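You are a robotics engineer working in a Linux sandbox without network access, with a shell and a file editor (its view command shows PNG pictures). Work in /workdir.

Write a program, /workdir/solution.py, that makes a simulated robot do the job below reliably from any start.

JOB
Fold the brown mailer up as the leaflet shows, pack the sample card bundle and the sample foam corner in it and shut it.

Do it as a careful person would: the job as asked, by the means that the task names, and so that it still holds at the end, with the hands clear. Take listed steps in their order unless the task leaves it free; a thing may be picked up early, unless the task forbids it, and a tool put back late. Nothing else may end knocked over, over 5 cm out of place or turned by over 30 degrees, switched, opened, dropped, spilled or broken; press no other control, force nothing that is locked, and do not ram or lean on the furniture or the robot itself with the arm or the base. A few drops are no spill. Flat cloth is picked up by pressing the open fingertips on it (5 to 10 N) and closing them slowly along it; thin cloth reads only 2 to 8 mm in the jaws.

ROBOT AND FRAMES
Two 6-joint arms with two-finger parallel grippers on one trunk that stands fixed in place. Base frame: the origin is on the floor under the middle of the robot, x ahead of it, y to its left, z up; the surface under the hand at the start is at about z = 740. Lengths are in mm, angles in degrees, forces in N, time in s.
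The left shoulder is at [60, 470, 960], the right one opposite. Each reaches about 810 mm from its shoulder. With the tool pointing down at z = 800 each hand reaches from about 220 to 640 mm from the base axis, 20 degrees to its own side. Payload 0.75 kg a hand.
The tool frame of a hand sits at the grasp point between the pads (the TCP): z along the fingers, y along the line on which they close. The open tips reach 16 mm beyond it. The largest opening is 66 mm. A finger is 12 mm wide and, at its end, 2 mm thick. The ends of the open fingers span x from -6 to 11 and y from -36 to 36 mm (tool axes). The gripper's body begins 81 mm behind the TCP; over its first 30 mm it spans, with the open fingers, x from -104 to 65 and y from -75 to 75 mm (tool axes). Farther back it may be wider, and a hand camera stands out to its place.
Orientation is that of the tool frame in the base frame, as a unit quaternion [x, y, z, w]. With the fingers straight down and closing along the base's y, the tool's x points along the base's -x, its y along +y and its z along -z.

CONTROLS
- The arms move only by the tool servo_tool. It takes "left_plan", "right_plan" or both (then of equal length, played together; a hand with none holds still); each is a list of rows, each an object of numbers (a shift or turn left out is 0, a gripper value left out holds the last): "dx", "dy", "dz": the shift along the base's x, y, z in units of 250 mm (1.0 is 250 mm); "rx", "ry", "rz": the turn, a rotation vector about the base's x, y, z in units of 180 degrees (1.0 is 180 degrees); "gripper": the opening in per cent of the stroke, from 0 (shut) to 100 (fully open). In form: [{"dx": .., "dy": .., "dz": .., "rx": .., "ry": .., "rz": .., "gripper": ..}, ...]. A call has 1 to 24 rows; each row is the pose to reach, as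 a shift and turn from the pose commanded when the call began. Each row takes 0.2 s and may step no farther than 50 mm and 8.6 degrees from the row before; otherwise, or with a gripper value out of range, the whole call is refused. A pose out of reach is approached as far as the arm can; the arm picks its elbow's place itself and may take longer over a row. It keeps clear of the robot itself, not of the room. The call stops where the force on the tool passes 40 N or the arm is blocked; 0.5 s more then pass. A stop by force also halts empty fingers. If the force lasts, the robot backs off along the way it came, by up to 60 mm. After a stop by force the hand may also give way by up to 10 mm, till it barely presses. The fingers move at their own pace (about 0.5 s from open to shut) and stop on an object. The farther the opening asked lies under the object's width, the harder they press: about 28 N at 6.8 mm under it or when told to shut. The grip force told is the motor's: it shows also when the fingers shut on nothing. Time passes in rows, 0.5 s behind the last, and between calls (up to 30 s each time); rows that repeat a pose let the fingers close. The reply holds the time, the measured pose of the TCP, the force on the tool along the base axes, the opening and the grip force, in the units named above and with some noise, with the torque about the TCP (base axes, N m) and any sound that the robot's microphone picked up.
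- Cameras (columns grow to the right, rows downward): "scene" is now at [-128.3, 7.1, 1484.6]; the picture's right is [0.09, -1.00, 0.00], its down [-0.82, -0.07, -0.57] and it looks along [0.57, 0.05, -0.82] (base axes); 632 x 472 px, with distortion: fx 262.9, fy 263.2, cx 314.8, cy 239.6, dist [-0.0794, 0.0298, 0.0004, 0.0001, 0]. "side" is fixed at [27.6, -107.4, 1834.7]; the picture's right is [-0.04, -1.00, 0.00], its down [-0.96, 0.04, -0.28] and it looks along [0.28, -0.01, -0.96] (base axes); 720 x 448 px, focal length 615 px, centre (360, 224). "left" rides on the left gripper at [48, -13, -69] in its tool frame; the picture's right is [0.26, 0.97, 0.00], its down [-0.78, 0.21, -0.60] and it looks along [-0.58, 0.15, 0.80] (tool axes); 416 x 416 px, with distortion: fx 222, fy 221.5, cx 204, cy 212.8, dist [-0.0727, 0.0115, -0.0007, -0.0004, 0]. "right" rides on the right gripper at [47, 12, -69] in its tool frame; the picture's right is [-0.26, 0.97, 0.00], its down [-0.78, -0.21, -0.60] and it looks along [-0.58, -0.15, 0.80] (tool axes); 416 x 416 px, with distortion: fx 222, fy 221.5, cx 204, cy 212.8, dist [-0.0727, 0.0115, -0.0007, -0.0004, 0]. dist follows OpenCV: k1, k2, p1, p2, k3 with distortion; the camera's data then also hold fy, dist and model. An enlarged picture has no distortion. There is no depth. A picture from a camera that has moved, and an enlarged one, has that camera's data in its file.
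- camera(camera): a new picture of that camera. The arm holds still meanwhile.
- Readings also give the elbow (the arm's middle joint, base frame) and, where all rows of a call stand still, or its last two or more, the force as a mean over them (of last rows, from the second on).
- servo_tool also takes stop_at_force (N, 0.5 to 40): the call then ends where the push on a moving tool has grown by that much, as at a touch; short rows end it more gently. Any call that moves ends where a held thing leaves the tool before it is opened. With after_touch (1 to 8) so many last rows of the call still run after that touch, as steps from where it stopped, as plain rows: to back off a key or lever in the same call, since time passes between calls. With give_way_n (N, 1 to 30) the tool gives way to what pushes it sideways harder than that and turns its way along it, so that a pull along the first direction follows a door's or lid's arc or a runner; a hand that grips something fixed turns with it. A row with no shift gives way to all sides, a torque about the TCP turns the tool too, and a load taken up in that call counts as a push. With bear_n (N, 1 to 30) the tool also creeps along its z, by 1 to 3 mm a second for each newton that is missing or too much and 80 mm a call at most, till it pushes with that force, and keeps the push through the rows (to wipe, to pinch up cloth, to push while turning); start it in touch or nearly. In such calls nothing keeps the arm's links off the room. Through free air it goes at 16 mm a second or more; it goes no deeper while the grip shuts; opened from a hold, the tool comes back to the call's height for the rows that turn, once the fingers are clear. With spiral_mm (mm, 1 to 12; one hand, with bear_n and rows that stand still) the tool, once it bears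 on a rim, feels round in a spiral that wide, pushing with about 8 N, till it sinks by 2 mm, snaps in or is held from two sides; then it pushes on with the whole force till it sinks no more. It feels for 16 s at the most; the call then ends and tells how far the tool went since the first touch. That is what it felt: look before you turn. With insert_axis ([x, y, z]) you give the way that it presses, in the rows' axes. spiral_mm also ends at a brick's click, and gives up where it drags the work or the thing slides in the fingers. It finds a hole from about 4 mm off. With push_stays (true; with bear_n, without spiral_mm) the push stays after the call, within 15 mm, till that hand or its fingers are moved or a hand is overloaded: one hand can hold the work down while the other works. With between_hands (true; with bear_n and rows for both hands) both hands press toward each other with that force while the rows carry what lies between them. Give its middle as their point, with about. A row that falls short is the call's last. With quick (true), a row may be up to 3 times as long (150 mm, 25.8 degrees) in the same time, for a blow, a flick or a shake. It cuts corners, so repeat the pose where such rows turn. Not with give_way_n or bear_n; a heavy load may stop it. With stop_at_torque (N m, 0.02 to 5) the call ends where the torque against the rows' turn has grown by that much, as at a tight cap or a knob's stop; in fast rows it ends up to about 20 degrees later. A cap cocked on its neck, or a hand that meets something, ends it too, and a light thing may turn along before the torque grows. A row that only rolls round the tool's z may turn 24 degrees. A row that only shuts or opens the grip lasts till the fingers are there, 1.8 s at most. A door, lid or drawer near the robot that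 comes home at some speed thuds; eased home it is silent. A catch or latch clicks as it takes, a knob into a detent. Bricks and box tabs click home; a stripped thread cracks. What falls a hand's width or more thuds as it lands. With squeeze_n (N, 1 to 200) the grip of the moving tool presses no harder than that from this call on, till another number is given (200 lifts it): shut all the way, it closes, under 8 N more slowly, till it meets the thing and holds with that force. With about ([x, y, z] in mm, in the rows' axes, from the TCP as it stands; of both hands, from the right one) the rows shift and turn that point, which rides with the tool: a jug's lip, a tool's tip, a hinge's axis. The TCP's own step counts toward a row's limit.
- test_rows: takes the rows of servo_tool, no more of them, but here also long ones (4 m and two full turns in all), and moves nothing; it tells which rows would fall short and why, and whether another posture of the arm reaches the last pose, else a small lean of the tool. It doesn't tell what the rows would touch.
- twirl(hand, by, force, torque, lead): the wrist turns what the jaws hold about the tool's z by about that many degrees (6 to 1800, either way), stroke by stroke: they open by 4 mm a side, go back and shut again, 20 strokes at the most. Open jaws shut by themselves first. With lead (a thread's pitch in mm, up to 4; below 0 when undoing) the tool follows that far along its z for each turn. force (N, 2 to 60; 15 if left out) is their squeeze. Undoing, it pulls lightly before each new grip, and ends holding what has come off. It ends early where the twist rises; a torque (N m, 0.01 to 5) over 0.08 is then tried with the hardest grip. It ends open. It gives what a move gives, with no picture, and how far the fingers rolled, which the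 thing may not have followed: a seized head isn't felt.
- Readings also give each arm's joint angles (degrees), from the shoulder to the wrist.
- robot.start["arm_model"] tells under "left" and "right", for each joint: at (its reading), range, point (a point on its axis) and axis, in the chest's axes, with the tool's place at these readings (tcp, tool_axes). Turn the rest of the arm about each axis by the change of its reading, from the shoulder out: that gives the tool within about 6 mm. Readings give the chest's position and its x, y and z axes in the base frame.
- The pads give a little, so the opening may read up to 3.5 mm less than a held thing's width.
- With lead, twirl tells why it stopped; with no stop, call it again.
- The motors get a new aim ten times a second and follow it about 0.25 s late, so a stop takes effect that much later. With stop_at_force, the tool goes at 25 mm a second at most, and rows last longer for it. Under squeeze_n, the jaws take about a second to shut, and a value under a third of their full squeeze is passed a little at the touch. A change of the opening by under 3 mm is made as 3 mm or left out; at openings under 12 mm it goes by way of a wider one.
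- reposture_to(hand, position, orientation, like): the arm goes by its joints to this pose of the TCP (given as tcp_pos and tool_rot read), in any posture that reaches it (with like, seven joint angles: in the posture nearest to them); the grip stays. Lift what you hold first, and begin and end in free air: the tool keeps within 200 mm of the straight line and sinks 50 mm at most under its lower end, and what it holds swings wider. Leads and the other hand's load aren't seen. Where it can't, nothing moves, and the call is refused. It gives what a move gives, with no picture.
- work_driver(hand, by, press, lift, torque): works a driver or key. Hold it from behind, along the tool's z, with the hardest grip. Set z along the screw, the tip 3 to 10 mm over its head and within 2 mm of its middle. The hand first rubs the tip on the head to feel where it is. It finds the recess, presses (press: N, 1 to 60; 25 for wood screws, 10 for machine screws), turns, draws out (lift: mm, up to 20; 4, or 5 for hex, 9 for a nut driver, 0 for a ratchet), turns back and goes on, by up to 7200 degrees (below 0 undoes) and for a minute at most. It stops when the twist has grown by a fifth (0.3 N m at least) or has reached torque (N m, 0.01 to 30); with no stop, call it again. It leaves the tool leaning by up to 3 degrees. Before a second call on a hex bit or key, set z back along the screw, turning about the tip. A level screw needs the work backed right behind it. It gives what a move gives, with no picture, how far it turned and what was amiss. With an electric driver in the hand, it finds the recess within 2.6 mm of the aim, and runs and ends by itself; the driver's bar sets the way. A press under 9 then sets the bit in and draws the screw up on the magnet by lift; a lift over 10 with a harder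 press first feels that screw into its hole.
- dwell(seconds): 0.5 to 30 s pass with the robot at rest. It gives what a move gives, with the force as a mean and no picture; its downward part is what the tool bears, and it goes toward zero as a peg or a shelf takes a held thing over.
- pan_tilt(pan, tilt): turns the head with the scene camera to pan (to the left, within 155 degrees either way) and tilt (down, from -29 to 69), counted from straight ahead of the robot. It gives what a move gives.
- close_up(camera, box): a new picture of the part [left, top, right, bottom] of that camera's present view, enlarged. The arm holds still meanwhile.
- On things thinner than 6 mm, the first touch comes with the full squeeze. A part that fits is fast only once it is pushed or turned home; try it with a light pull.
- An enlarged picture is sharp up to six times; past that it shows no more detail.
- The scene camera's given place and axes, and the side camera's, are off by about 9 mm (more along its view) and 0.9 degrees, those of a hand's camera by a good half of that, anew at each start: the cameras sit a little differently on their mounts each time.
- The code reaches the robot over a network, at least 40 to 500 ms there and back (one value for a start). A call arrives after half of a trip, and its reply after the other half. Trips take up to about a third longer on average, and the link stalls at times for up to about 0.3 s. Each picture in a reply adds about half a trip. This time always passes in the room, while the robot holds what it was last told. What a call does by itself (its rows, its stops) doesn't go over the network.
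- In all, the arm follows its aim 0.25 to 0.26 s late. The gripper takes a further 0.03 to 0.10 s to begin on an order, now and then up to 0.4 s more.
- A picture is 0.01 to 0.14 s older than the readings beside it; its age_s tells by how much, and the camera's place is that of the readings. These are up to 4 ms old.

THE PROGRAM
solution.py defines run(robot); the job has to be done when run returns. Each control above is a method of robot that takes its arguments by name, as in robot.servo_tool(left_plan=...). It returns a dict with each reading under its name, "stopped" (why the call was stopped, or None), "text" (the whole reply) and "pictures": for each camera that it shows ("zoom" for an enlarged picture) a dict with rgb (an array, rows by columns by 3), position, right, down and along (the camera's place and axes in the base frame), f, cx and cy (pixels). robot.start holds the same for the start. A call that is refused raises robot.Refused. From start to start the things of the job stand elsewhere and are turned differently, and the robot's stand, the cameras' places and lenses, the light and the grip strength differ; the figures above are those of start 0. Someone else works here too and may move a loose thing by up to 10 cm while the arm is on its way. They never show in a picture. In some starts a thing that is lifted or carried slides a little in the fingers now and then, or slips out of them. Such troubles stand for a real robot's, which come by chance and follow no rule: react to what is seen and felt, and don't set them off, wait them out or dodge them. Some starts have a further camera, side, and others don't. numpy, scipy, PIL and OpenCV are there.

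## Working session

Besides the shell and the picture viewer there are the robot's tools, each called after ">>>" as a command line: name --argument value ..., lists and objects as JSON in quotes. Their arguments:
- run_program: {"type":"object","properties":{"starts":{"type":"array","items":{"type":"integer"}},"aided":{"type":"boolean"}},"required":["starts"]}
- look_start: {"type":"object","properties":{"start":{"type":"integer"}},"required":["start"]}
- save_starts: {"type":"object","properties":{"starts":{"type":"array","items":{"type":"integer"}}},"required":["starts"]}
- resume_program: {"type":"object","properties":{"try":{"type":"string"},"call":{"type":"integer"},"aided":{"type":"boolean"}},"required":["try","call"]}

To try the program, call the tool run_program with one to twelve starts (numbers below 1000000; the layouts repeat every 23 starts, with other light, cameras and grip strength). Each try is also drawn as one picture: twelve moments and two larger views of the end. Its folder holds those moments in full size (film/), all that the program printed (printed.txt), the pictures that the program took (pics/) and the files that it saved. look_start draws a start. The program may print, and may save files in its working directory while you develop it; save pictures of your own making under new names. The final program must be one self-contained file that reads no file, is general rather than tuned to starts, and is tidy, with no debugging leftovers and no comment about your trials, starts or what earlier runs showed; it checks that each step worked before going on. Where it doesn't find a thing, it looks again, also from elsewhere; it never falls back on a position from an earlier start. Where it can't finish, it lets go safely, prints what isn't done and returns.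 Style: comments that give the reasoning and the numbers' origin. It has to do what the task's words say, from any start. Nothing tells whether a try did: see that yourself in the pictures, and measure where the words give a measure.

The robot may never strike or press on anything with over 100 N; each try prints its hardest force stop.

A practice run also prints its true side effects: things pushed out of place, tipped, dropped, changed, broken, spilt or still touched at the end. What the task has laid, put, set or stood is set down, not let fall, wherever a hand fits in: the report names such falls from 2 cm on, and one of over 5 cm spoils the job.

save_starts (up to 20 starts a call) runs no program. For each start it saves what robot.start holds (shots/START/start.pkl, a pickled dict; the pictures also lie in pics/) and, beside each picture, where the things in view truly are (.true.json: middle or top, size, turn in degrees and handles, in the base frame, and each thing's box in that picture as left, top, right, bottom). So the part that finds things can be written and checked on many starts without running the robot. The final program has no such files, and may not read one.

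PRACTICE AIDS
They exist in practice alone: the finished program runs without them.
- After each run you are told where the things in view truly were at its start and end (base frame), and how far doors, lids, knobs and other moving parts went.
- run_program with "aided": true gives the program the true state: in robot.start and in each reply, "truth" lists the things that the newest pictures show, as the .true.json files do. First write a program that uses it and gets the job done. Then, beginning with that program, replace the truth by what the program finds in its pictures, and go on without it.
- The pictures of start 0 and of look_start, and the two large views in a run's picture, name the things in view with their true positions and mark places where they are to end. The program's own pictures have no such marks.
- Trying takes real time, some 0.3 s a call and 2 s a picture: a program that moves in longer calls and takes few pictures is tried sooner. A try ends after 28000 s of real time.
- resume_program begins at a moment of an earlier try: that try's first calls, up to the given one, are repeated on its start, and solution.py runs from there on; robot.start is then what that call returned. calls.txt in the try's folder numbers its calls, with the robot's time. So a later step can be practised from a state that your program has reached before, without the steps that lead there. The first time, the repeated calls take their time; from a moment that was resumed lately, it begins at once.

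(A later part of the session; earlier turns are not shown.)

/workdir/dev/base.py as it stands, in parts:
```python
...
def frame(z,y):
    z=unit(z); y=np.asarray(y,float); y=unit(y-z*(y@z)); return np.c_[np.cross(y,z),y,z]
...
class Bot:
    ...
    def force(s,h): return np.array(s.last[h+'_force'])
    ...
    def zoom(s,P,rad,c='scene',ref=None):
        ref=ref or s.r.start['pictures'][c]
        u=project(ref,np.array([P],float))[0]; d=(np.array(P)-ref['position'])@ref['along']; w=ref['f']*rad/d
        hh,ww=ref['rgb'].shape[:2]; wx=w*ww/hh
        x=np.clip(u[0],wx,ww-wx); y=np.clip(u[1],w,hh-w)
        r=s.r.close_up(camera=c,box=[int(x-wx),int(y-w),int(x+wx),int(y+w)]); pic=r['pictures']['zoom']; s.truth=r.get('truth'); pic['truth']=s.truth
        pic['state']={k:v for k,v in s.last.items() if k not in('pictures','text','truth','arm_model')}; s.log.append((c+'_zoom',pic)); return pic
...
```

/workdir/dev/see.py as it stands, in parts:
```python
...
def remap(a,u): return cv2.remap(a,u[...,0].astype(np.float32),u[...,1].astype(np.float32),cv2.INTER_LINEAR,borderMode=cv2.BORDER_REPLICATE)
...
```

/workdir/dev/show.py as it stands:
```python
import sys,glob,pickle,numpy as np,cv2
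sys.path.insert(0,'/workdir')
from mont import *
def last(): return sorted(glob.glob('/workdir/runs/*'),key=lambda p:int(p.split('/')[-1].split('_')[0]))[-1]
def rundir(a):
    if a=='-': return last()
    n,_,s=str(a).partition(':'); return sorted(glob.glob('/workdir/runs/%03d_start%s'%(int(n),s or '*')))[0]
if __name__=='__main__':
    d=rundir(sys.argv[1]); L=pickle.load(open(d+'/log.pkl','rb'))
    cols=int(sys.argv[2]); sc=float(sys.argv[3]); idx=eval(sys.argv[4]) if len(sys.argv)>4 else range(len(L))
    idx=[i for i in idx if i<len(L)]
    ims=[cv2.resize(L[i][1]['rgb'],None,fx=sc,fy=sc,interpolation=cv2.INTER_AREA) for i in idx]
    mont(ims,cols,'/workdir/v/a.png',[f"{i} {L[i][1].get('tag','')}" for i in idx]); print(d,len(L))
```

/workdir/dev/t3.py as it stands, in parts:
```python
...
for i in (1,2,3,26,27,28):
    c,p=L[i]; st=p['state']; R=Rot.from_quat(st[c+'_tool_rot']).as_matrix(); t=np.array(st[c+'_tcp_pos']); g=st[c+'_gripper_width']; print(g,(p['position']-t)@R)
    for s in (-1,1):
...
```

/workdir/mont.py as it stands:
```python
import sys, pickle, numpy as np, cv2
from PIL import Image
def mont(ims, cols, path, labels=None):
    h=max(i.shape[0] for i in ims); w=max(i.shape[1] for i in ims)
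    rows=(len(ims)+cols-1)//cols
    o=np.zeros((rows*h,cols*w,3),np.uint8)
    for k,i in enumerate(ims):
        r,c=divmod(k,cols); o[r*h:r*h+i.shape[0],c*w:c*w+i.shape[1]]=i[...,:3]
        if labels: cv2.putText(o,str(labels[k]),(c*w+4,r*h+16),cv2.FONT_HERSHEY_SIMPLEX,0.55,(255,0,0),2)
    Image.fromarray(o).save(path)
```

View /workdir/v/a.png

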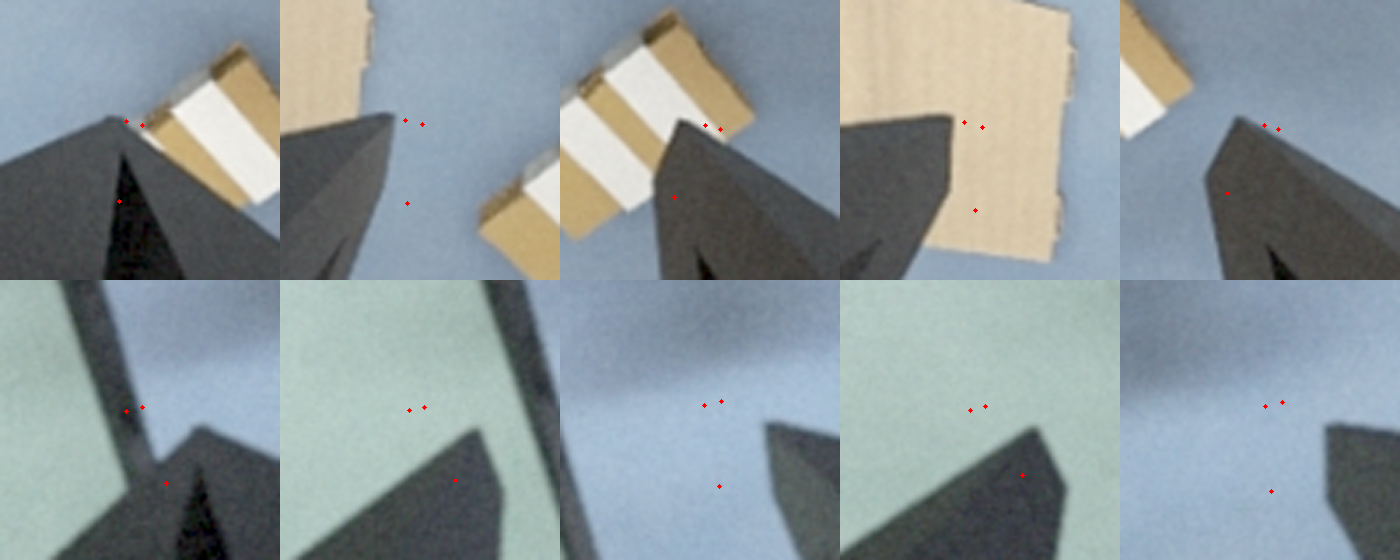

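```bash
mkdir -p /workdir/src; cd /workdir/src; cat > a_geom.py <<'E'
import cv2
import numpy as np
from scipy.optimize import least_squares
from scipy.spatial.transform import Rotation

HANDS = ('left', 'right')
SIDE = {'left': -1, 'right': 1}      # sign of the mailer's X on that hand's side
OTHER = {'left': 'right', 'right': 'left'}
# All work is done in the base frame lowered onto the table top.
TABLE = np.array([0.0, 0.0, 740.0])


class Failed(Exception):
    """A step could not be done; the text says which."""


def unit(v):
    v = np.asarray(v, float)
    return v / np.linalg.norm(v)


def spin(vector):
    """Rotation matrix of a rotation vector in radians."""
    return cv2.Rodrigues(np.asarray(vector, float))[0]


def rot(axis, degrees):
    return spin(unit(axis) * np.radians(degrees))


def turn_between(R0, R1):
    return Rotation.from_matrix(R1 @ R0.T).as_rotvec()


def yawed(degrees):
    return rot([0, 0, 1], degrees)


def aim(fingers, camera):
    """Tool orientation with the fingers along one direction and the camera side (+x) toward another."""
    z = unit(fingers)
    y = unit(np.cross(z, camera))
    return np.c_[np.cross(y, z), y, z]


def wrap(degrees, period=360):
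    return (degrees + period / 2) % period - period / 2


E
cat > b_model.py <<'E'
# ---------------------------------------------------------------- the mailer
# Mailer frame: origin under the middle of the base, X along it to the right, Y toward the lid.
BOARD = 2.8
HALF_X, HALF_Y = 93.2, 56.6          # creases of the side walls and of the front and back wall


def make_panels():
    """The flat blank's panels: parent, crease and outline in mm; 'cut' lists the free edges."""
    panels = {}

    def add(name, parent, crease, outward, outline, cut):
        panels[name] = dict(parent=parent, crease=np.array([*crease, BOARD / 2]),
                            axis=np.cross([*outward, 0], [0, 0, 1.0]), outline=np.array(outline, float), cut=cut)

    def arc(x, y, r, first, last, n):
        return [(x + r * np.cos(a), y + r * np.sin(a)) for a in np.radians(np.linspace(first, last, n))]

    add('base', None, (0, 0), (1, 0), [(-93.2, -56.6), (93.2, -56.6), (93.2, 56.6), (-93.2, 56.6)], [])
    add('front', 'base', (0, -56.6), (0, -1),
        [(-90, -56.6), (-90, -119)] + arc(0, -119, 11, 180, 0, 5) + [(90, -119), (90, -56.6)], range(1, 7))
    add('back', 'base', (0, 56.6), (0, 1), [(90, 56.6), (90, 119.5), (-90, 119.5), (-90, 56.6)], [])
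    add('lid', 'back', (0, 119.5), (0, 1), [(82, 119.5), (82, 229), (-82, 229), (-82, 119.5)], [])
    add('flap', 'lid', (0, 229), (0, 1),
        [(78, 229)] + arc(58, 267, 20, 0, 90, 4) + arc(-58, 267, 20, 90, 180, 4) + [(-78, 229)], range(9))
    for hand, s in SIDE.items():
        def add_side(name, parent, x, outline, cut):
            add(f'{hand} {name}', parent, (s * x, 0), (s, 0), [(s * a, b) for a, b in outline], cut)

        add_side('outer', 'base', 93.2, [(93.2, -58), (156.3, -58), (156.3, 58), (93.2, 58)], [0, 2])
        add_side('top', f'{hand} outer', 156.3, [(156.3, -54), (163.1, -54), (163.1, 54), (156.3, 54)], [])
        add_side('inner', f'{hand} top', 163.1,
                 [(163.1, -54)] + [(225.4, y) for y in (-51, -42, -18, 18, 42, 51)] + [(163.1, 54)], [0, 1, 3, 5, 6])
        for t, wall in ((-1, 'front'), (1, 'back')):
            add_side(f'{wall} ear', wall, 90,
                     [(90, t * 59.5), (143, t * 59.5), (143, t * 101), (118, t * 115), (90, t * 117)], range(4))
        add_side('wing', 'lid', 82,
                 [(82, 121.5), (100, 126), (116, 136), (129, 151), (137, 168), (137, 203), (82, 223)], range(6))
    return panels


PANELS = make_panels()


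class Mailer:
    """Where the mailer lies and how far each crease is folded (degrees, inward)."""

    def __init__(self, x, y, yaw, folds=None):
        self.x, self.y, self.yaw = x, y, yaw
        self.folds = {name: 0.0 for name in PANELS if name != 'base'} | (folds or {})

    def but(self, folds=None):
        return Mailer(self.x, self.y, self.yaw, self.folds | (folds or {}))

    @property
    def axes(self):
        return yawed(self.yaw)

    def world(self, point):
        return np.asarray(point, float) @ self.axes.T + [self.x, self.y, 0]

    def local(self, point):
        return (np.asarray(point, float) - [self.x, self.y, 0]) @ self.axes

    def placed(self):
        """For each panel the rotation and shift that carry it from the flat blank into the room."""
        out = {'base': (self.axes, np.array([self.x, self.y, 0.0]))}
        for name, fold in self.folds.items():
            panel = PANELS[name]
            R, t = out[panel['parent']]
            Q = spin(panel['axis'] * np.radians(fold))
            out[name] = (R @ Q, t + R @ (panel['crease'] - Q @ panel['crease']))
        return out

    def on(self, name, x, y):
        """Mailer-frame place of the point of a panel that lies at x, y in the flat blank."""
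        R, t = self.placed()[name]
        return self.local(R @ [x, y, BOARD / 2] + t)


E
cat > c_vision.py <<'E'
# ---------------------------------------------------------------- pictures
class View:
    """A picture with its camera, and maps of how brown and how bright it is and of where the robot is."""

    def __init__(self, picture):
        self.data = picture
        self.position = picture['position'] - TABLE
        self.axes = Rotation.from_matrix(np.c_[picture['right'], picture['down'], picture['along']]).as_matrix()
        self.rgb = cv2.GaussianBlur(picture['rgb'].astype(np.float32), (0, 0), 0.7)
        self.size = np.array(self.rgb.shape[1::-1])
        self.bright = self.rgb.sum(2)
        self.brown = (self.rgb[..., 0] - self.rgb[..., 2]) / (self.bright + 60)
        # The robot is black or dark grey; the opening spares the board's thin dark edges.
        dark = (self.bright < 130) | ((self.bright < 260) & (np.ptp(self.rgb, axis=2) < 0.04 * self.bright + 3))
        kernel = np.ones((5, 5), np.uint8)
        self.robot = cv2.dilate(cv2.morphologyEx(dark.astype(np.uint8), cv2.MORPH_OPEN, kernel), kernel).astype(np.float32)

    def moved(self, change):
        """The same picture with its camera shifted by change[:3] and turned by change[3:]."""
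        return self.at(self.position + change[:3], spin(change[3:]) @ self.axes)

    def at(self, position, axes):
        view = object.__new__(View)
        view.__dict__.update(self.__dict__, position=position, axes=axes)
        return view

    def project(self, points):
        d = (np.asarray(points, float) - self.position) @ self.axes
        depth = np.maximum(d[..., 2], 0.4 * np.linalg.norm(d, axis=-1))     # keeps what is behind out of the picture
        x, y = d[..., 0] / depth, d[..., 1] / depth
        if 'dist' in self.data:
            k1, k2, p1, p2, k3 = self.data['dist']
            r2 = x * x + y * y
            gain = 1 + r2 * (k1 + r2 * (k2 + r2 * k3))
            x, y = (x * gain + 2 * p1 * x * y + p2 * (r2 + 2 * x * x),
                    y * gain + 2 * p2 * x * y + p1 * (r2 + 2 * y * y))
        f = self.data['f']
        return np.stack([self.data['cx'] + f * x, self.data['cy'] + self.data.get('fy', f) * y], -1)

    def inside(self, pixels):
        return ((pixels > 2) & (pixels < self.size - 3)).all(-1)


def sample(image, pixels):
    pixels = pixels.astype(np.float32)
    return cv2.remap(image, pixels[..., 0], pixels[..., 1], cv2.INTER_LINEAR, borderMode=cv2.BORDER_REPLICATE)


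def make_edges(spacing=4.0):
    """Points along all panel edges: panel number, place in the flat blank, outward direction, is it a cut edge."""
    rows = []
    for number, panel in enumerate(PANELS.values()):
        corners = panel['outline']
        sense = np.sign(cv2.contourArea(corners.astype(np.float32), True))
        for i, (a, b) in enumerate(zip(corners, np.roll(corners, -1, 0))):
            along, count = unit(b - a), max(1, int(np.linalg.norm(b - a) / spacing))
            for part in (np.arange(count) + 0.5) / count:
                rows.append([number, *(a + part * (b - a)), BOARD / 2, sense * along[1], -sense * along[0], 0, i in panel['cut']])
    rows = np.array(rows, float)
    return rows[:, 0].astype(int), rows[:, 1:4], rows[:, 4:7], rows[:, 7] > 0


EDGE_PANEL, EDGE_PLACE, EDGE_OUTWARD, EDGE_CUT = make_edges()


def edge_points(mailer, eye):
    """The edge points in the room, on the face of the board that is turned to the eye, and their directions."""
    placed = list(mailer.placed().values())
    R = np.array([p[0] for p in placed])[EDGE_PANEL]
    points = np.einsum('nij,nj->ni', R, EDGE_PLACE) + np.array([p[1] for p in placed])[EDGE_PANEL]
    normal = R[:, :, 2] * np.sign(((eye - points) * R[:, :, 2]).sum(1))[:, None]
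    return points + normal * BOARD / 2, np.einsum('nij,nj->ni', R, EDGE_OUTWARD), normal


def first_hit(mailer, eye, points):
    """For the rays from the eye through the points: the first panel met (or -1), and how far beyond the point."""
    rays = points - eye
    nearest, panel_hit = np.full(len(points), np.inf), np.full(len(points), -1)
    for number, (name, (R, t)) in enumerate(mailer.placed().items()):
        origin, d = (eye - t) @ R, rays @ R
        reach = (BOARD / 2 - origin[2]) / np.where(np.abs(d[:, 2]) < 1e-9, 1e-9, d[:, 2])
        x, y = (origin[:2] + reach[:, None] * d[:, :2]).T[..., None]
        a = PANELS[name]['outline']
        b = np.roll(a, -1, 0)
        crossing = ((a[:, 1] > y) != (b[:, 1] > y)) & (x < a[:, 0] + (y - a[:, 1]) * (b[:, 0] - a[:, 0]) / (b[:, 1] - a[:, 1] + 1e-9))
        hit = (crossing.sum(1) % 2 == 1) & (reach > 0) & (reach < nearest)
        nearest[hit], panel_hit[hit] = reach[hit], number
    return panel_hit, (nearest - 1) * np.linalg.norm(rays, axis=1)


def seen_edges(view, mailer):
    """The edge points that the view should show: numbers, pixels, outward picture directions, is it the outline."""
    points, outward, normal = edge_points(mailer, view.position)
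    pixels = view.project(points)
    along = view.project(points + np.cross(normal, outward)) - pixels
    across = np.c_[along[:, 1], -along[:, 0]] / (np.linalg.norm(along, axis=1, keepdims=True) + 1e-9)
    across *= np.sign(((view.project(points + outward) - pixels) * across).sum(1))[:, None]
    ray = points - view.position
    ray /= np.linalg.norm(ray, axis=1, keepdims=True)
    aside = across @ view.axes[:, :2].T
    front, depth = first_hit(mailer, view.position, points - 2 * outward)
    visible = view.inside(pixels) & ((front == EDGE_PANEL) | (depth > -3)) & (np.abs((ray * normal).sum(1)) > 0.06)
    behind = first_hit(mailer, view.position, points + 5 * aside)[0]
    chosen = np.flatnonzero(visible & (np.linalg.norm(along, axis=1) > 0.05))
    return chosen, pixels[chosen], across[chosen], behind[chosen] < 0


def find_outline(view, pixels, across, reach):
    """Looks across the expected outline, up to reach pixels, for the step from brown to not brown."""
    steps = np.arange(-reach - 1.5, reach + 1.6, 0.5)
    line = pixels[:, None] + across[:, None] * steps[:, None]
    brown = sample(view.brown, line)
    free = (sample(view.robot, line) < 0.1) & view.inside(line)
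    fall, steps = (brown[:, :-6] - brown[:, 6:]) * free[:, 3:-3], steps[3:-3]
    best = (np.minimum(fall, 0.25) * (1 - 0.3 * np.abs(steps) / reach) + 0.1 * fall).argmax(1).clip(2, len(steps) - 3)
    near = np.take_along_axis(fall, best[:, None] + np.arange(-2, 3), 1)
    weight = near.clip(0) ** 4 + 1e-12
    offset = steps[best] + 0.5 * weight @ np.arange(-2, 3) / weight.sum(1)
    found = (near[:, 2] > 0.07) & (near[:, 0] > 0) & (near[:, 4] > 0)
    return pixels + across * offset[:, None], found, free[:, len(steps) // 2 + 3]


def fit_outline(scene, spread, reaches):
    """Fits parameters so that the model's outline lies on the pictured one.

    scene(parameters) gives the view and the mailer; spread is how far each parameter may be expected to be from
    zero. Returns the parameters, their information matrix, the number of outline points that agree, and their share.
    """
    spread = np.asarray(spread, float)
    x, prior = np.zeros(len(spread)), np.diag(spread ** -2)
    for reach in reaches:
        view, mailer = scene(x)
        chosen, pixels, across, outline = seen_edges(view, mailer)
        if outline.sum() < 10:
            return x, prior, 0, 0.0
        target, found, free = find_outline(view, pixels[outline], across[outline], reach)
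        chosen, target, across = chosen[outline][found], target[found], across[outline][found]

        def misses(parameters):
            v, m = scene(parameters)
            return ((v.project(edge_points(m, v.position)[0][chosen]) - target) * across).sum(1)

        miss = misses(x)
        slope = np.stack([(misses(x + d) - miss) / d.sum() for d in np.diag(spread / 100)], 1)
        step = np.zeros(len(x))
        for k in range(5):
            # Cauchy weights with a shrinking scale: stray matches count less and less.
            scale = max(reach / (2 + 2 * k), 0.6)
            weight = 0.25 / (scale ** 2 + (miss + slope @ step) ** 2)
            information = slope.T @ (slope * weight[:, None]) + prior
            step = -np.linalg.solve(information, slope.T @ (weight * miss) + prior @ x)
        x = x + step
    agree = int((np.abs(miss + slope @ step) < 1.5).sum())
    return x, information, agree, agree / max(free.sum(), agree, 1)


E
cat > d_arm.py <<'E'
# ---------------------------------------------------------------- the arms
JOINTS = [0, 1, 3, 4, 5, 6]          # the third of the seven readings is a fixed joint
OPEN = 66.0
TIP = np.array([2.5, 0.0, 15.0])     # middle between the finger ends, in the tool frame


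class Arm:
    """One arm's kinematics, the errors of its readings, and how its soft joints lag behind their command."""

    def __init__(self, hand, start):
        model, chest = start['arm_model'][hand], np.array(start['chest position']) - TABLE
        self.hand = hand
        self.rest = np.radians(np.array(model['at'])[JOINTS])
        self.limits = np.radians(np.array(model['range'])[JOINTS])
        self.points = np.array(model['point'])[JOINTS] + chest
        self.axes = np.array([unit(a) for a in np.array(model['axis'])[JOINTS]])
        self.tcp = np.array(model['tcp']) + chest
        self.tool = Rotation.from_matrix(np.array(model['tool_axes']).T).as_matrix()
        self.errors = np.zeros(18)       # joint zeros; shift and turn of the arm's foot; the same of its camera
        self.bias, self.sag, self.friction = np.zeros(6), np.zeros(6), np.zeros(6)
        self.read(start)
        self.wanted, self.command, self.heading = self.q, self.q, np.zeros(6)
        self.opening = OPEN

    def read(self, reply):
        self.q = np.radians(np.array(reply[self.hand + '_joint angles'])[JOINTS])
        self.force = np.array(reply[self.hand + '_force'])
        self.width = reply[self.hand + '_gripper_width']

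    def chain(self, q):
        """TCP, tool axes, joint places and joint axes as the robot itself reckons them."""
        R, t, points, axes = np.eye(3), np.zeros(3), [], []
        for point, axis, angle in zip(self.points, self.axes, q - self.rest):
            points.append(R @ point + t)
            axes.append(R @ axis)
            Q = spin(axis * angle)
            R, t = R @ Q, t + R @ (point - Q @ point)
        return R @ self.tcp + t, R @ self.tool, np.array(points), np.array(axes)

    def pose(self, q=None, errors=None):
        """The true TCP and tool axes at these joint readings."""
        errors = self.errors if errors is None else errors
        p, R = self.chain((self.q if q is None else q) + errors[:6])[:2]
        Q = spin(errors[9:12])
        return self.points[1] + errors[6:9] + Q @ (p - self.points[1]), Q @ R

    def solve(self, p, R, q):
        """Joint readings near q for a true pose, or None where it is out of reach."""
        for _ in range(40):
            p1, R1 = self.pose(q)
            miss = np.r_[p - p1, 200 * turn_between(R1, R)]      # 200 mm: from the wrist to the TCP
            if np.abs(miss).max() < 0.05:
                return q if ((q > self.limits[:, 0]) & (q < self.limits[:, 1])).all() else None
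            tcp, _, points, axes = self.chain(q + self.errors[:6])
            J = np.r_[np.cross(axes, tcp - points).T, 200 * axes.T]
            step = np.linalg.solve(J.T @ J + 4 * np.eye(6), J.T @ miss)
            q = q + step * min(1, 0.4 / np.abs(step).max())
        return None

    def load(self, q):
        """Gravity's torque on the joints, from rough link masses (kg); only its change with posture matters."""
        p, R, points, axes = self.chain(q)
        masses = ((0.8, 1, 0.3 * points[1] + 0.7 * points[2]), (0.55, 2, 0.4 * points[2] + 0.6 * points[3]),
                  (0.4, 3, 0.4 * points[3] + 0.6 * points[4]), (0.85, 5, p - 110 * R[:, 2]))
        torque = np.zeros(6)
        for mass, last, centre in masses:
            torque[:last + 1] += mass * (axes * np.cross(centre - points, [0, 0, -0.00981])).sum(1)[:last + 1]
        return torque

    def lag(self, q, heading):
        """Reading minus command, for joints that last moved in the given senses."""
        return self.bias + self.sag * self.load(q) - self.friction * heading


def between(pose0, pose1, step, turn):
    """Evenly spaced poses after pose0 up to pose1, at most step mm and turn degrees apart."""
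    (p0, R0), (p1, R1) = pose0, pose1
    v = turn_between(R0, R1)
    n = int(max(1, np.ceil(np.linalg.norm(p1 - p0) / step), np.ceil(np.degrees(np.linalg.norm(v)) / turn)))
    return [(p0 + (p1 - p0) * i / n, spin(v * i / n) @ R0) for i in range(1, n + 1)]


class Arms:
    """Moves both arms along true poses; each joint is commanded ahead by its sag and friction."""

    def __init__(self, robot):
        self.robot = robot
        self.arm = {hand: Arm(hand, robot.start) for hand in HANDS}
        self.reply = robot.start

    def take(self, reply):
        self.reply = reply
        for arm in self.arm.values():
            arm.read(reply)
        return reply

    def reposture(self, hand, p, R):
        """Goes to a pose as the robot reads it; after this the command is known in absolute terms."""
        arm = self.arm[hand]
        self.take(self.robot.reposture_to(hand=hand, position=(p + TABLE).tolist(),
                                          orientation=Rotation.from_matrix(R).as_quat().tolist()))
        errors, arm.errors = arm.errors, np.zeros(18)
        arm.command, arm.wanted = arm.solve(p, R, arm.q), arm.q
        arm.errors = errors
        if arm.command is None:
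            raise Failed(f'the {hand} arm does not reach its resting place')

    def play(self, commands, **options):
        """Sends lists of (joint command, opening); returns False if the robot stopped on the way."""
        rows = {}
        for hand, path in commands.items():
            arm, rows[hand] = self.arm[hand], []
            last = arm.chain(arm.command)[:2]
            for q, opening in path:
                pose = arm.chain(q)[:2]
                rows[hand] += [(step, q, opening) for step in between(last, pose, 49, 8.5)]
                last = pose
        count = max(map(len, rows.values()))
        begin = {hand: self.arm[hand].chain(self.arm[hand].command)[:2] for hand in rows}
        for first in range(0, count, 24):
            plans = {}
            for hand, path in rows.items():
                arm, (p0, R0), plan = self.arm[hand], begin[hand], []
                for i in range(first, min(count, first + 24)):
                    (p, R), arm.command, opening = path[min(i, len(path) - 1)]
                    values = np.r_[(p - p0) / 250, turn_between(R0, R) / np.pi]
                    plan.append(dict(zip(('dx', 'dy', 'dz', 'rx', 'ry', 'rz'), values.tolist())))
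                    if opening is not None:
                        plan[-1]['gripper'], arm.opening = float(100 * opening / OPEN), opening
                plans[hand + '_plan'], begin[hand] = plan, (p, R)
            if self.take(self.robot.servo_tool(**plans, **options))['stopped']:
                for hand in rows:
                    arm = self.arm[hand]
                    arm.wanted, arm.command = arm.q, arm.q - arm.lag(arm.q, 0)
                return False
        return True

    def move(self, ways, step=40, turn=7, free=True, **options):
        """Moves hands through lists of (TCP, tool axes, opening or None); free says that nothing is touched."""
        commands, ends = {}, {}
        for hand, way in ways.items():
            arm, commands[hand] = self.arm[hand], []
            q, heading, run = arm.wanted, arm.heading, np.zeros(6)
            last = arm.pose(q)
            for p, R, opening in way:
                for pose in between(last, (p, R), step, turn):
                    new = arm.solve(*pose, q)
                    if new is None:
                        raise Failed(f'the {hand} arm does not reach {np.round(pose[0] + TABLE)}')
                    heading = np.clip(heading + (new - q) / np.radians(0.08), -1, 1)
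                    run = np.where(run * (new - q) >= 0, run, 0) + new - q
                    q = new
                    commands[hand].append((q - arm.lag(q, heading), opening))
                last = (p, R)
            ends[hand] = q, heading, run
        if not self.play(commands, **options):
            return False
        for hand, (q, heading, run) in ends.items():
            arm = self.arm[hand]
            arm.wanted, arm.heading = q, heading
            if free:
                # Only a joint that has run clear of its sticking range tells anything about its bias.
                arm.bias = arm.bias + 0.5 * (arm.q - q) * (np.abs(run) > np.radians(0.7))
        return True

    def learn_joints(self):
        """Swings every joint a little to and fro: the mean lag is its sag, half the difference its friction."""
        senses = np.array([1.0, -1, 1, 1, 1, 1])
        middle = {hand: arm.command for hand, arm in self.arm.items()}
        lags = {hand: [] for hand in HANDS}
        for share in (1, -1, 1, 0):
            commands = {}
            for hand, arm in self.arm.items():
                goal = middle[hand] + share * senses * np.radians([2, 2, 2, 4, 4, 4])
                commands[hand] = [(q, OPEN) for q in np.linspace(arm.command, goal, 6)[1:]]
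            self.play(commands)
            for hand, arm in self.arm.items():
                lags[hand].append(arm.q - arm.command)
        for hand, arm in self.arm.items():
            lag, load = np.array(lags[hand]), arm.load(arm.q)
            arm.friction = (lag[1::2].mean(0) - lag[::2].mean(0)) / 2 * senses
            arm.sag[1:3] = lag.mean(0)[1:3] / load[1:3]
            arm.bias = lag.mean(0) - arm.sag * load
            arm.wanted, arm.heading = arm.q, -senses


E
cat > /workdir/dev/lib.py <<'E'
import glob,pickle,sys,time
for _f in sorted(glob.glob('/workdir/src/*.py')): exec(compile(open(_f).read(),_f,'exec'))
np.set_printoptions(precision=1,suppress=True,linewidth=200)
E
cat > /workdir/dev/t4.py <<'E'
import sys; sys.path.insert(0,'/workdir/dev')
from lib import *
from show import *
def corner(view,guess,side):
    x,y=np.round(guess).astype(int); r=36
    patch=cv2.resize(view.bright[y-r:y+r,x-r:x+r],None,fx=4,fy=4,interpolation=cv2.INTER_LINEAR)
    lo,hi=np.percentile(patch,[5,75]); dark=(patch<(lo+hi)/2*0.9).astype(np.uint8)
    n,lab,st,_=cv2.connectedComponentsWithStats(dark); k=1+st[1:,4].argmax(); v,u=np.nonzero(lab==k)
    i=(-v-side*0.5*u).argmax(); return np.array([u[i]+.5,v[i]+.5])/4-.5+[x-r,y-r]
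for st in (12,3):
  L=pickle.load(open(rundir('16:%d'%st)+'/log.pkl','rb')); s0=pickle.load(open('/workdir/shots/%d/start.pkl'%st,'rb'))
  m=[t for t in L[0][1]['truth'] if t['name']=='brown mailer'][0]; m=Mailer(*m['centre'][:2],m['yaw'])
  for h in HANDS:
    arm=Arm(h,s0); D=[]; C=[]; t0=time.time()
    for c,p in L:
        if c!=h: continue
        v=View(p); arm.read(p['state']); pp,R=arm.pose(); mount=((v.position-pp)@R,R.T@v.axes)
        if p['tag']==h:
            x,info,n,share=fit_outline(lambda x:(v.moved(x),m),[15]*3+[.06]*3,(30,30,20,12,8,5,4))
            if share<0.7: print('bad',n,share); continue
            w=v.moved(x); D.append((arm.q,w.position,w.axes,np.linalg.cholesky(np.linalg.inv(np.linalg.inv(info)+np.diag([.5]*3+[.002]*3)**2)).T,mount))
        if arm.width>20:
            C.append([arm.width,*corner(v,v.project(pp+R@[8,-arm.width/2,15]),-1),*corner(v,v.project(pp+R@[8,arm.width/2,15]),1)])
    C=np.array(C); Cm=np.median(C[1:],0); print(time.time()-t0,C[0],Cm,np.median(abs(C[1:]-Cm),0))
    mp=np.mean([d[4][0] for d in D],0); mR=D[0][4][1]
    spread=np.r_[np.radians([1,1,1,2.5,2.5,2.5]),4,4,4,np.radians([.3]*3),4,4,4,np.radians([.35]*3)]
    def res(e):
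        o=[]
        for q,P,A,W,_ in D:
            p,R=arm.pose(q,e); o.append(W@np.r_[p+R@(mp+e[12:15])-P,turn_between(A,R@spin(e[15:])@mR)])
        return np.r_[np.hstack(o),e/spread]
    e=least_squares(res,np.zeros(18),x_scale=spread).x
    vv=v.at(mp+e[12:15],spin(e[15:])@mR)
    f=lambda c:np.r_[[vv.project([c[0],c[3]+s*(k[0]/2+c[1]),c[2]])-k[2+s:4+s] for s in (-1,1) for k in (C[0],Cm)]].ravel()
    r=least_squares(f,[8,0,15,0]); print(st,h,len(D),'mount',e[12:15],'corner',r.x,r.fun)
E
cd /workdir; python3 dev/t4.py
```

```text
1.9475698471069336 [ 33.  162.6 159.1 241.4 179.6] [ 66.1 122.9 149.9 275.1 187.4] [0.  0.2 0.  0.2 0. ]
12 left 22 mount [ 0.3  1.8 -0.4] corner [ 6.3  1.2 17.7  0.2] [-0.2  0.7 -0.2  0.8  0.2 -1.1  0.2 -0.6]
2.000485897064209 [ 33.  177.1 185.6 256.9 165.6] [ 66.1 141.4 194.1 298.9 155.9] [0.  0.2 0.  0.2 0. ]
12 right 22 mount [ 2.1 -5.4  4. ] corner [ 7.2  0.3 16.9  0. ] [-0.  -0.7 -0.3 -0.5  0.2  0.5  0.   0.7]
2.0322494506835938 [ 32.8 178.4 171.9 248.4 188.1] [ 66.  142.6 163.9 278.9 195.1] [0.  0.2 0.  0.  0.2]
3 left 22 mount [ 5.8 -4.8 -5.5] corner [ 5.9  1.  18.9 -0. ] [-0.  -0.2  0.2 -0.5 -0.1  0.2 -0.1  0.6]
2.0526282787323 [ 32.8 148.9 178.9 213.9 129.6] [ 66.  113.1 187.6 271.6 148.4] [0.  0.  0.2 0.2 0.2]
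3 right 22 mount [-4.4  2.3  5.1] corner [13.8 -2.6 11.6  0.8] [-0.2 -8.4 -4.  -6.6  7.4 22.3 -3.7 -8. ]
```

```bash
cd /workdir/src; cat > e_find.py <<'E'
# ---------------------------------------------------------------- finding things
def table_map(view, image, xs, ys, height=0.0):
    """An image of the view laid out on a level plane: rows follow xs, columns follow ys."""
    grid = np.stack([*np.meshgrid(xs, ys, indexing='ij'), np.full((len(xs), len(ys)), height)], -1)
    pixels = view.project(grid)
    return sample(image, pixels) * (view.inside(pixels) if image.ndim == 2 else view.inside(pixels)[..., None])


def search_blank(view):
    """Coarse place of the flat blank: its shape is slid and turned over a map of brown (+1) and table (-1)."""
    cell, half = 4.0, 76
    xs, ys = np.arange(-200, 1000, cell), np.arange(-750, 750, cell)
    evidence = np.clip((view.brown - 0.02) / 0.05, -1, 1) * (1 - view.robot)
    evidence = table_map(view, evidence.astype(np.float32), xs, ys)
    evidence[(xs < 200) | (xs > 720)] = 0            # the robot's deck hides the near part; the wall is beyond
    best = (-np.inf, None)
    for yaw in range(-180, 180, 4):
        shape = np.zeros((2 * half + 1, 2 * half + 1), np.float32)
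        for panel in PANELS.values():
            corners = panel['outline'] @ yawed(yaw)[:2, :2].T / cell + half
            cv2.fillPoly(shape, [np.round(corners[:, ::-1]).astype(np.int32)], 1.0)
        _, score, _, (column, row) = cv2.minMaxLoc(cv2.matchTemplate(evidence, shape, cv2.TM_CCORR))
        if score > best[0]:
            best = (score, Mailer(xs[row + half], ys[column + half], yaw))
    return best[1]


def finger_corner(side, width):
    """The corner of a finger end that stands out farthest in the hand's picture, in the tool frame."""
    return np.array([6.5, side * (width / 2 + 0.9), 17.3])


def find_finger_corner(view, guess, side):
    """The outermost point of the black finger near the expected pixel."""
    (x, y), half = np.round(guess).astype(int), 36
    patch = cv2.resize(view.bright[y - half:y + half, x - half:x + half], None, fx=4, fy=4)
    dark = (patch < 0.45 * np.percentile(patch, [5, 75]).sum()).astype(np.uint8)
    count, labels, stats, _ = cv2.connectedComponentsWithStats(dark)
    if count < 2:
        return guess
    rows, columns = np.nonzero(labels == 1 + stats[1:, cv2.CC_STAT_AREA].argmax())
    i = (-rows - side * 0.5 * columns).argmax()
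    return (np.array([columns[i], rows[i]]) + 0.5) / 4 - 0.5 + [x - half, y - half]


E
cat > f_cell.py <<'E'
# ---------------------------------------------------------------- the work cell
DOWN = aim([0, 0, -1], [-1, 0, 0])
REST = {'left': np.array([300.0, 400, 210]), 'right': np.array([300.0, -400, 210])}
# Hand poses for calibrating: lean of the fingers forward and inward, turn about the vertical, distance of the camera.
SURVEY = ((0.0, 0.0, -20, 290), (0.4, 0.3, -50, 230), (0.5, 0.0, -100, 250), (0.0, 0.0, -90, 210), (-0.25, 0.3, -70, 280),
          (-0.1, 0.8, 10, 270), (0.0, 0.8, 60, 230), (0.3, 0.3, 100, 260), (0.0, 0.3, 40, 220), (0.2, 0.5, -10, 240))


class Cell(Arms):
    """The arms together with the cameras and what is known of the mailer."""

    def __init__(self, robot):
        super().__init__(robot)
        self.overview = View(robot.start['pictures']['scene'])
        self.scene_error = np.zeros(6)
        self.mailer = None

    def picture(self, camera):
        return View(self.take(self.robot.camera(camera=camera))['pictures'][camera])

    def close_up(self, points):
        """An enlarged scene picture that holds the given points."""
        pixels = self.overview.moved(self.scene_error).project(points)
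        size = self.overview.size
        half = np.minimum(size / 2, size * max(((np.ptp(pixels, axis=0) / 2 + 8) / size).max(), 1 / 12))
        middle = np.clip((pixels.min(0) + pixels.max(0)) / 2, half, size - half)
        box = [int(v) for v in (*(middle - half), *(middle + half))]
        return View(self.take(self.robot.close_up(camera='scene', box=box))['pictures']['zoom']).moved(self.scene_error)

    def mailer_view(self, mailer):
        return self.close_up(edge_points(mailer, self.overview.position)[0])

    def fit_mailer(self, view, guess, folds=None, slack=10.0):
        """Fits the place, and the creases in folds (name: expected error in degrees), to a view."""
        folds = folds or {}

        def changed(x):
            return Mailer(guess.x + x[0], guess.y + x[1], guess.yaw + x[2],
                          guess.folds | {name: guess.folds[name] + d for name, d in zip(folds, x[3:])})

        scale = view.data['f'] / np.linalg.norm(view.position - guess.world([0, 0, 0]))     # pixels per mm
        reaches = [max(4, round(slack * scale * k)) for k in (2, 2, 1.2, 0.7)] + [4, 4]
        x, _, count, share = fit_outline(lambda x: (view, changed(x)), [slack, slack, slack / 3, *folds.values()], reaches)
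        return changed(x), count, share

    def find_blank(self):
        guess = search_blank(self.picture('scene').moved(self.scene_error))
        view = self.mailer_view(guess)
        blank, count, share = self.fit_mailer(view, guess)
        return (blank, view) if count > 100 and share > 0.4 else (None, None)

    def survey_poses(self, hand, blank):
        """Hand poses from which the hand's camera looks at the blank."""
        s = -SIDE[hand]
        for forward, inward, yaw, distance in SURVEY:
            R = aim([forward, -s * inward, -1], yawed(s * yaw) @ [-1, 0, 0])
            target = np.array([min(blank.x + 40, 390), blank.y + s * 50, 0])
            p = target - R @ (distance * unit([-0.58, 0.15 * s, 0.8]) + [48, -13 * s, -69])
            # Stay above the deck's edge, short of the leaflet and within easy reach.
            yield np.array([np.clip(p[0], 250, 370), s * np.clip(s * p[1], -20, 400), max(p[2], 115)]), R

    def survey(self, hand, blank):
        """Pictures of the blank from many postures; each gives the true pose of the camera relative to the blank."""
        arm, fixes, corners = self.arm[hand], [], []
        for p, R in self.survey_poses(hand, blank):
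            if arm.solve(p, R, arm.wanted) is None:
                continue
            self.move({hand: [(p, R, OPEN)]}, step=48, turn=8)
            view = self.picture(hand)
            p, R = arm.pose()
            mount = view.at((view.position - p) @ R, R.T @ view.axes)
            corners.append([find_finger_corner(view, mount.project(finger_corner(side, arm.width)), side) for side in (-1, 1)])
            x, information, count, share = fit_outline(lambda x: (view.moved(x), blank), [20] * 3 + [0.06] * 3,
                                                       (35, 35, 30, 20, 12, 8, 5, 4))
            if count > 60 and share > 0.6:
                # Play in the joints adds about 0.5 mm and 0.1 degrees to the fit's own uncertainty.
                doubt = np.linalg.inv(information) + np.diag([0.5] * 3 + [0.002] * 3) ** 2
                fixes.append((arm.q, view.moved(x), np.linalg.cholesky(np.linalg.inv(doubt)).T))
        self.move({hand: [(REST[hand], DOWN, OPEN)]}, step=48, turn=8)
        return fixes, mount, np.median(corners, 0), arm.width

    def calibrate(self):
        """Finds the errors of both arms and of the scene camera, with the flat blank as the gauge."""
        blank, view = self.find_blank()
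        if blank is None:
            return False
        for arm in self.arm.values():
            arm.errors = np.zeros(18)
        surveys = {hand: self.survey(hand, blank) for hand in HANDS}
        again = self.find_blank()[0]
        if (again is None or np.hypot(again.x - blank.x, again.y - blank.y) > 2 or abs(wrap(again.yaw - blank.yaw)) > 1
                or min(len(s[0]) for s in surveys.values()) < 5):
            return False
        # Expected sizes: joint zeros, the arm's foot, the camera's mount; then the blank's place and the table's height.
        sizes = np.r_[np.radians([1, 1, 1, 2.5, 2.5, 2.5]), [4] * 3, np.radians([0.3] * 3), [4] * 3, np.radians([0.35] * 3)]
        sizes = np.r_[sizes, sizes, 20, 20, 10, 0.03]

        def misses(x):
            out, pivot, Q = [x / sizes], blank.world([0, 0, 0]), spin([0, 0, x[39]])
            for hand, errors in zip(HANDS, (x[:18], x[18:36])):
                fixes, mount, corners, width = surveys[hand]
                mount = mount.moved(errors[12:])
                out.append((mount.project([finger_corner(side, width) for side in (-1, 1)]) - corners).ravel() / 0.8)
                for q, seen, weight in fixes:
                    p, R = self.arm[hand].pose(q, errors)
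                    position = pivot + x[36:39] + Q @ (seen.position - pivot)
                    out.append(weight @ np.r_[p + R @ mount.position - position, turn_between(Q @ seen.axes, R @ mount.axes)])
            return np.concatenate(out)

        x = least_squares(misses, np.zeros(40), x_scale=sizes, loss='soft_l1', f_scale=2).x
        for hand, errors in zip(HANDS, (x[:18], x[18:36])):
            errors[8] -= x[38]
            self.arm[hand].errors, self.arm[hand].mount = errors, surveys[hand][1].moved(errors[12:])
        self.mailer = Mailer(blank.x + x[36], blank.y + x[37], blank.yaw + np.degrees(x[39]))
        change = fit_outline(lambda c: (view.moved(c), self.mailer), [8] * 3 + [0.015] * 3, (30, 30, 20, 12, 8, 5, 4))[0]
        self.scene_error = np.r_[self.scene_error[:3] + change[:3],
                                 turn_between(np.eye(3), spin(change[3:]) @ spin(self.scene_error[3:]))]
        return True

    def prepare(self):
        for hand in HANDS:
            self.reposture(hand, REST[hand], DOWN)
        self.learn_joints()
        if not any(self.calibrate() for _ in range(3)):
            raise Failed('the flat mailer was not found')


E
cat > /workdir/dev/devjob.py <<'E'
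from lib import *
import os
SHORT={'front wall':'front','back wall':'back','lid':'lid','tuck flap':'flap'}
for _h in HANDS: SHORT.update({_h+' outer wall':_h+' outer',_h+' wall top':_h+' top',_h+' inner wall':_h+' inner',_h+' front ear':_h+' front ear',_h+' back ear':_h+' back ear',_h+' lid wing':_h+' wing'})
def tfolds(truth): return {SHORT[t['name'][13:]]:t['now'] for t in truth or [] if 'now' in t}
def tpose(truth):
    for t in truth or []:
        if t['name']=='brown mailer': return t['centre'][:2]+[t['yaw'],t['tilt']]
def ab(n): return ''.join(w[0] for w in n.split()) if ' ' in n else n
def fs(f,lim=1.5): return ' '.join('%s=%.0f'%(ab(k),v) for k,v in sorted(f.items()) if abs(v)>lim)
class Rec:
    def __init__(s,robot): s.robot=robot; s.start=robot.start; s.log=[]; s.n=0; s.truth=None; s.job=None; s.tag=''; s.Refused=robot.Refused
    def __getattr__(s,name):
        f=getattr(s.robot,name)
        def call(**kw):
            r=f(**kw); s.n+=1
            if r.get('stopped'): print('STOP',s.n,r['stopped'])
            if 'sound' in r.get('text','').lower() or 'click' in r.get('text','').lower(): print('HEARD',s.n,[l for l in r['text'].split('\n') if 'sound' in l.lower() or 'click' in l.lower()])
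            for c,p in (r.get('pictures') or {}).items():
                if name not in('camera','close_up'): continue
                s.truth=r.get('truth'); p=dict(p); p['truth']=s.truth; p['tag']=s.tag; p['n']=s.n; p['state']={k:v for k,v in r.items() if k not in('pictures','text','truth','arm_model')}
                j=s.job; p['scene_error']=j.scene_error; p['mailer']=j.mailer and (j.mailer.x,j.mailer.y,j.mailer.yaw,dict(j.mailer.folds)); p['errors']={h:j.arm[h].errors for h in HANDS}
                s.log.append((kw.get('camera')+('_zoom' if c=='zoom' else ''),p))
            return r
        return call
def begin(robot,cls,ck=None):
    rec=Rec(robot)
    if ck:
        d=pickle.load(open(ck,'rb')); j=object.__new__(cls); j.__dict__.update(d['job']); j.robot=rec; rec.n=d['n']; j.take(robot.start)
    else: j=cls(rec)
    rec.job=j; return j
def check(j,name):
    d={k:v for k,v in j.__dict__.items() if k not in('robot','reply')}
    pickle.dump(dict(job=d,n=j.robot.n),open('ck_%s.pkl'%name,'wb')); print('CK',name,j.robot.n)
def end(j): pickle.dump(j.robot.log,open('log.pkl','wb'))
def peek(j,tag,P=None,rad=150):
    j.robot.tag=tag
    if P is None: v=j.mailer_view(j.mailer)
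    else: v=j.close_up(j.mailer.world(np.array(P)+rad*np.array([[1,0,0],[-1,0,0],[0,1,0],[0,-1,0]])))
    j.robot.tag=''; f=tfolds(j.robot.truth); print(tag,'|',fs(f),tpose(j.robot.truth)); return v,f
def tip(j,h,t=TIP): p,R=j.arm[h].pose(); return j.mailer.local(p+R@t)
def rep(j,h,tag='',t=TIP):
    a=j.arm[h]; p,R=a.pose(a.wanted); print(tag,h[0],'want',j.mailer.local(p+R@t),'at',tip(j,h,t),'F',a.force@j.mailer.axes)
def at(j,P,R,g=None,t=TIP):
    R=j.mailer.axes@R; return (j.mailer.world(P)-R@t,R,g)
E
cd /workdir; cat > solution.py <<'E'
import sys; sys.path.insert(0,'/workdir/dev')
from devjob import *
def run(robot):
    j=begin(robot,Cell)
    try:
        j.prepare(); m=j.mailer; print('blank',m.x,m.y,m.yaw,j.scene_error[:3],np.degrees(j.scene_error[3:]))
        for h in HANDS: e=j.arm[h].errors; print(h,np.degrees(e[:6]),e[6:9],np.degrees(e[9:12]),e[12:15],np.degrees(e[15:]))
        check(j,'cal')
        for h in HANDS:
            s=SIDE[h]
            for P,R in (([s*50,0,0],aim([-s*.7,0,-1],[0,-1,0])),([s*130,0,0],aim([0,0,-1],[0,-1,0]))):
                j.move({h:[at(j,np.add(P,[0,0,100]),R,0),at(j,np.add(P,[0,0,15]),R)]}); o=[]
                for z in (9,6,3,0,-3,-6):
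                    j.move({h:[at(j,np.add(P,[0,0,z]),R)]},free=False); o.append('%.1f/%.1f'%(tip(j,h)[2],j.arm[h].force[2]))
                print(h,o); peek(j,'touch',P,60)
                j.move({h:[at(j,np.add(P,[0,0,100]),R)]},free=False)
            j.move({h:[(REST[h],DOWN,OPEN)]})
    finally: end(j)
E
```

```text
(no output)
```

>>> run_program --starts '[12]' --aided true

```text
start 12: the program crashed; ended at 12 s after 7 calls; force stops 0; side effects: none; picture: runs/017_start12/film.png
truly, at the start (base frame, mm): brown mailer middle [387.0, 130.0, 741.0], turned -88.0 degrees; sample card bundle middle [391.0, 453.0, 748.0], turned 55.0 degrees; brown mailer inside top [391.0, 130.0, 743.0], turned -88.0 degrees; sample foam corner middle [531.0, -172.0, 748.0], turned 33.0 degrees; brown mailer right wall top middle [391.0, -30.0, 741.0], turned to 0.0 degrees (shut 90.0, open 0.0); brown mailer right inner wall middle [392.0, -64.0, 741.0], turned to 0.0 degrees (shut 90.0, open 0.0); brown mailer right outer wall middle [391.0, 5.0, 741.0], turned to -0.0 degrees (shut 90.0, open 0.0); brown mailer right front ear middle [304.0, 13.0, 741.0], turned to -0.0 degrees (shut 90.0, open 0.0); brown mailer right back ear middle [477.0, 18.0, 741.0], turned to 0.0 degrees (shut 90.0, open 0.0); brown mailer front wall middle [300.0, 128.0, 741.0], turned to 0.0 degrees (shut 90.0, open 0.0); brown mailer back wall middle [475.0, 132.0, 741.0], turned to -0.0 degrees (shut 90.0, open 0.0); brown mailer left wall top middle [383.0, 290.0, 741.0], turned to 0.0 degrees (shut 90.0, open 0.0); brown mailer left outer wall middle [384.0, 255.0, 741.0], turned to -0.0 degrees (shut 90.0, open 0.0); brown mailer left inner wall middle [382.0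, 324.0, 741.0], turned to 0.0 degrees (shut 90.0, open 0.0); brown mailer left front ear middle [298.0, 243.0, 741.0], turned to -0.0 degrees (shut 90.0, open 0.0); brown mailer right lid wing middle [565.0, 30.0, 741.0], turned to 0.0 degrees (shut 90.0, open 0.0)
truly, at the end (base frame, mm): brown mailer middle [387.0, 130.0, 741.0], turned -88.0 degrees; sample card bundle middle [391.0, 453.0, 748.0], turned 55.0 degrees; brown mailer inside top [391.0, 130.0, 743.0], turned -88.0 degrees; sample foam corner middle [531.0, -172.0, 748.0], turned 33.0 degrees; brown mailer left inner wall middle [382.0, 324.0, 741.0], turned to 0.0 degrees (shut 90.0, open 0.0); brown mailer left wall top middle [383.0, 290.0, 741.0], turned to 0.0 degrees (shut 90.0, open 0.0); brown mailer left front ear middle [298.0, 243.0, 741.0], turned to -0.0 degrees (shut 90.0, open 0.0); brown mailer left outer wall middle [384.0, 255.0, 741.0], turned to -0.0 degrees (shut 90.0, open 0.0); brown mailer left back ear middle [471.0, 247.0, 741.0], turned to 0.0 degrees (shut 90.0, open 0.0); brown mailer front wall middle [300.0, 128.0, 741.0], turned to 0.0 degrees (shut 90.0, open 0.0); brown mailer left lid wing middle [559.0, 240.0, 741.0], turned to 0.0 degrees (shut 90.0, open 0.0); brown mailer back wall middle [475.0, 132.0, 741.0], turned to -0.0 degrees (shut 90.0, open 0.0); brown mailer right inner wall middle [392.0, -64.0, 741.0], turned to 0.0 degrees (shut 90.0, open 0.0); brown mailer lid middle [562.0, 135.0, 741.0], turned to -0.0 degrees (shut 90.0, open 0.0); brown mailer right wall top middle [391.0, -30.0, 741.0], turned to 0.0 degrees (shut 90.0, open 0.0); brown mailer right front ear middle [304.0, 13.0, 741.0], turned to -0.0 degrees (shut 90.0, open 0.0)
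truly, parts that move: brown mailer right wall top turns from 90 (shut) to 0 (open) degrees: 0 at the start, 0 to 0 on the way, 0 at the end; brown mailer right inner wall turns from 90 (shut) to 0 (open) degrees: 0 at the start, 0 to 0 on the way, 0 at the end; brown mailer right outer wall turns from 90 (shut) to 0 (open) degrees: -0 at the start, -0 to -0 on the way, -0 at the end; brown mailer right front ear turns from 90 (shut) to 0 (open) degrees: -0 at the start, -0 to -0 on the way, -0 at the end; brown mailer right back ear turns from 90 (shut) to 0 (open) degrees: 0 at the start, 0 to 0 on the way, 0 at the end; brown mailer front wall turns from 90 (shut) to 0 (open) degrees: 0 at the start, 0 to 0 on the way, 0 at the end; brown mailer back wall turns from 90 (shut) to 0 (open) degrees: -0 at the start, -0 to -0 on the way, -0 at the end; brown mailer left wall top turns from 90 (shut) to 0 (open) degrees: 0 at the start, 0 to 0 on the way, 0 at the end
Traceback (most recent call last):
  File "solution.py", line 6, in run
    j.prepare(); m=j.mailer; print('blank',m.x,m.y,m.yaw,j.scene_error[:3],np.degrees(j.scene_error[3:]))
    ~~~~~~~~~^^
  File "/workdir/src/f_cell.py", line 124, in prepare
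    if not any(self.calibrate() for _ in range(3)):
           ~~~^^^^^^^^^^^^^^^^^^^^^^^^^^^^^^^^^^^^
  File "/workdir/src/f_cell.py", line 124, in <genexpr>
    if not any(self.calibrate() for _ in range(3)):
               ~~~~~~~~~~~~~~^^
  File "/workdir/src/f_cell.py", line 84, in calibrate
    blank, view = self.find_blank()
                  ~~~~~~~~~~~~~~~^^
  File "/workdir/src/f_cell.py", line 47, in find_blank
    guess = search_blank(self.picture('scene').moved(self.scene_error))
                         ~~~~~~~~~~~~^^^^^^^^^
  File "/workdir/src/f_cell.py", line 19, in picture
    return View(self.take(self.robot.camera(camera=camera))['pictures'][camera])
                ~~~~~~~~~^^^^^^^^^^^^^^^^^^^^^^^^^^^^^^^^^^
  File "/workdir/src/d_arm.py", line 94, in take
    arm.read(reply)
    ~~~~~~~~^^^^^^^
  File "/workdir/src/d_arm.py", line 26, in read
    self.q = np.radians(np.array(reply[self.hand + '_joint angles'])[JOINTS])
                                 ~~~~~^^^^^^^^^^^^^^^^^^^^^^^^^^^^^
KeyError: 'left_joint angles'
```

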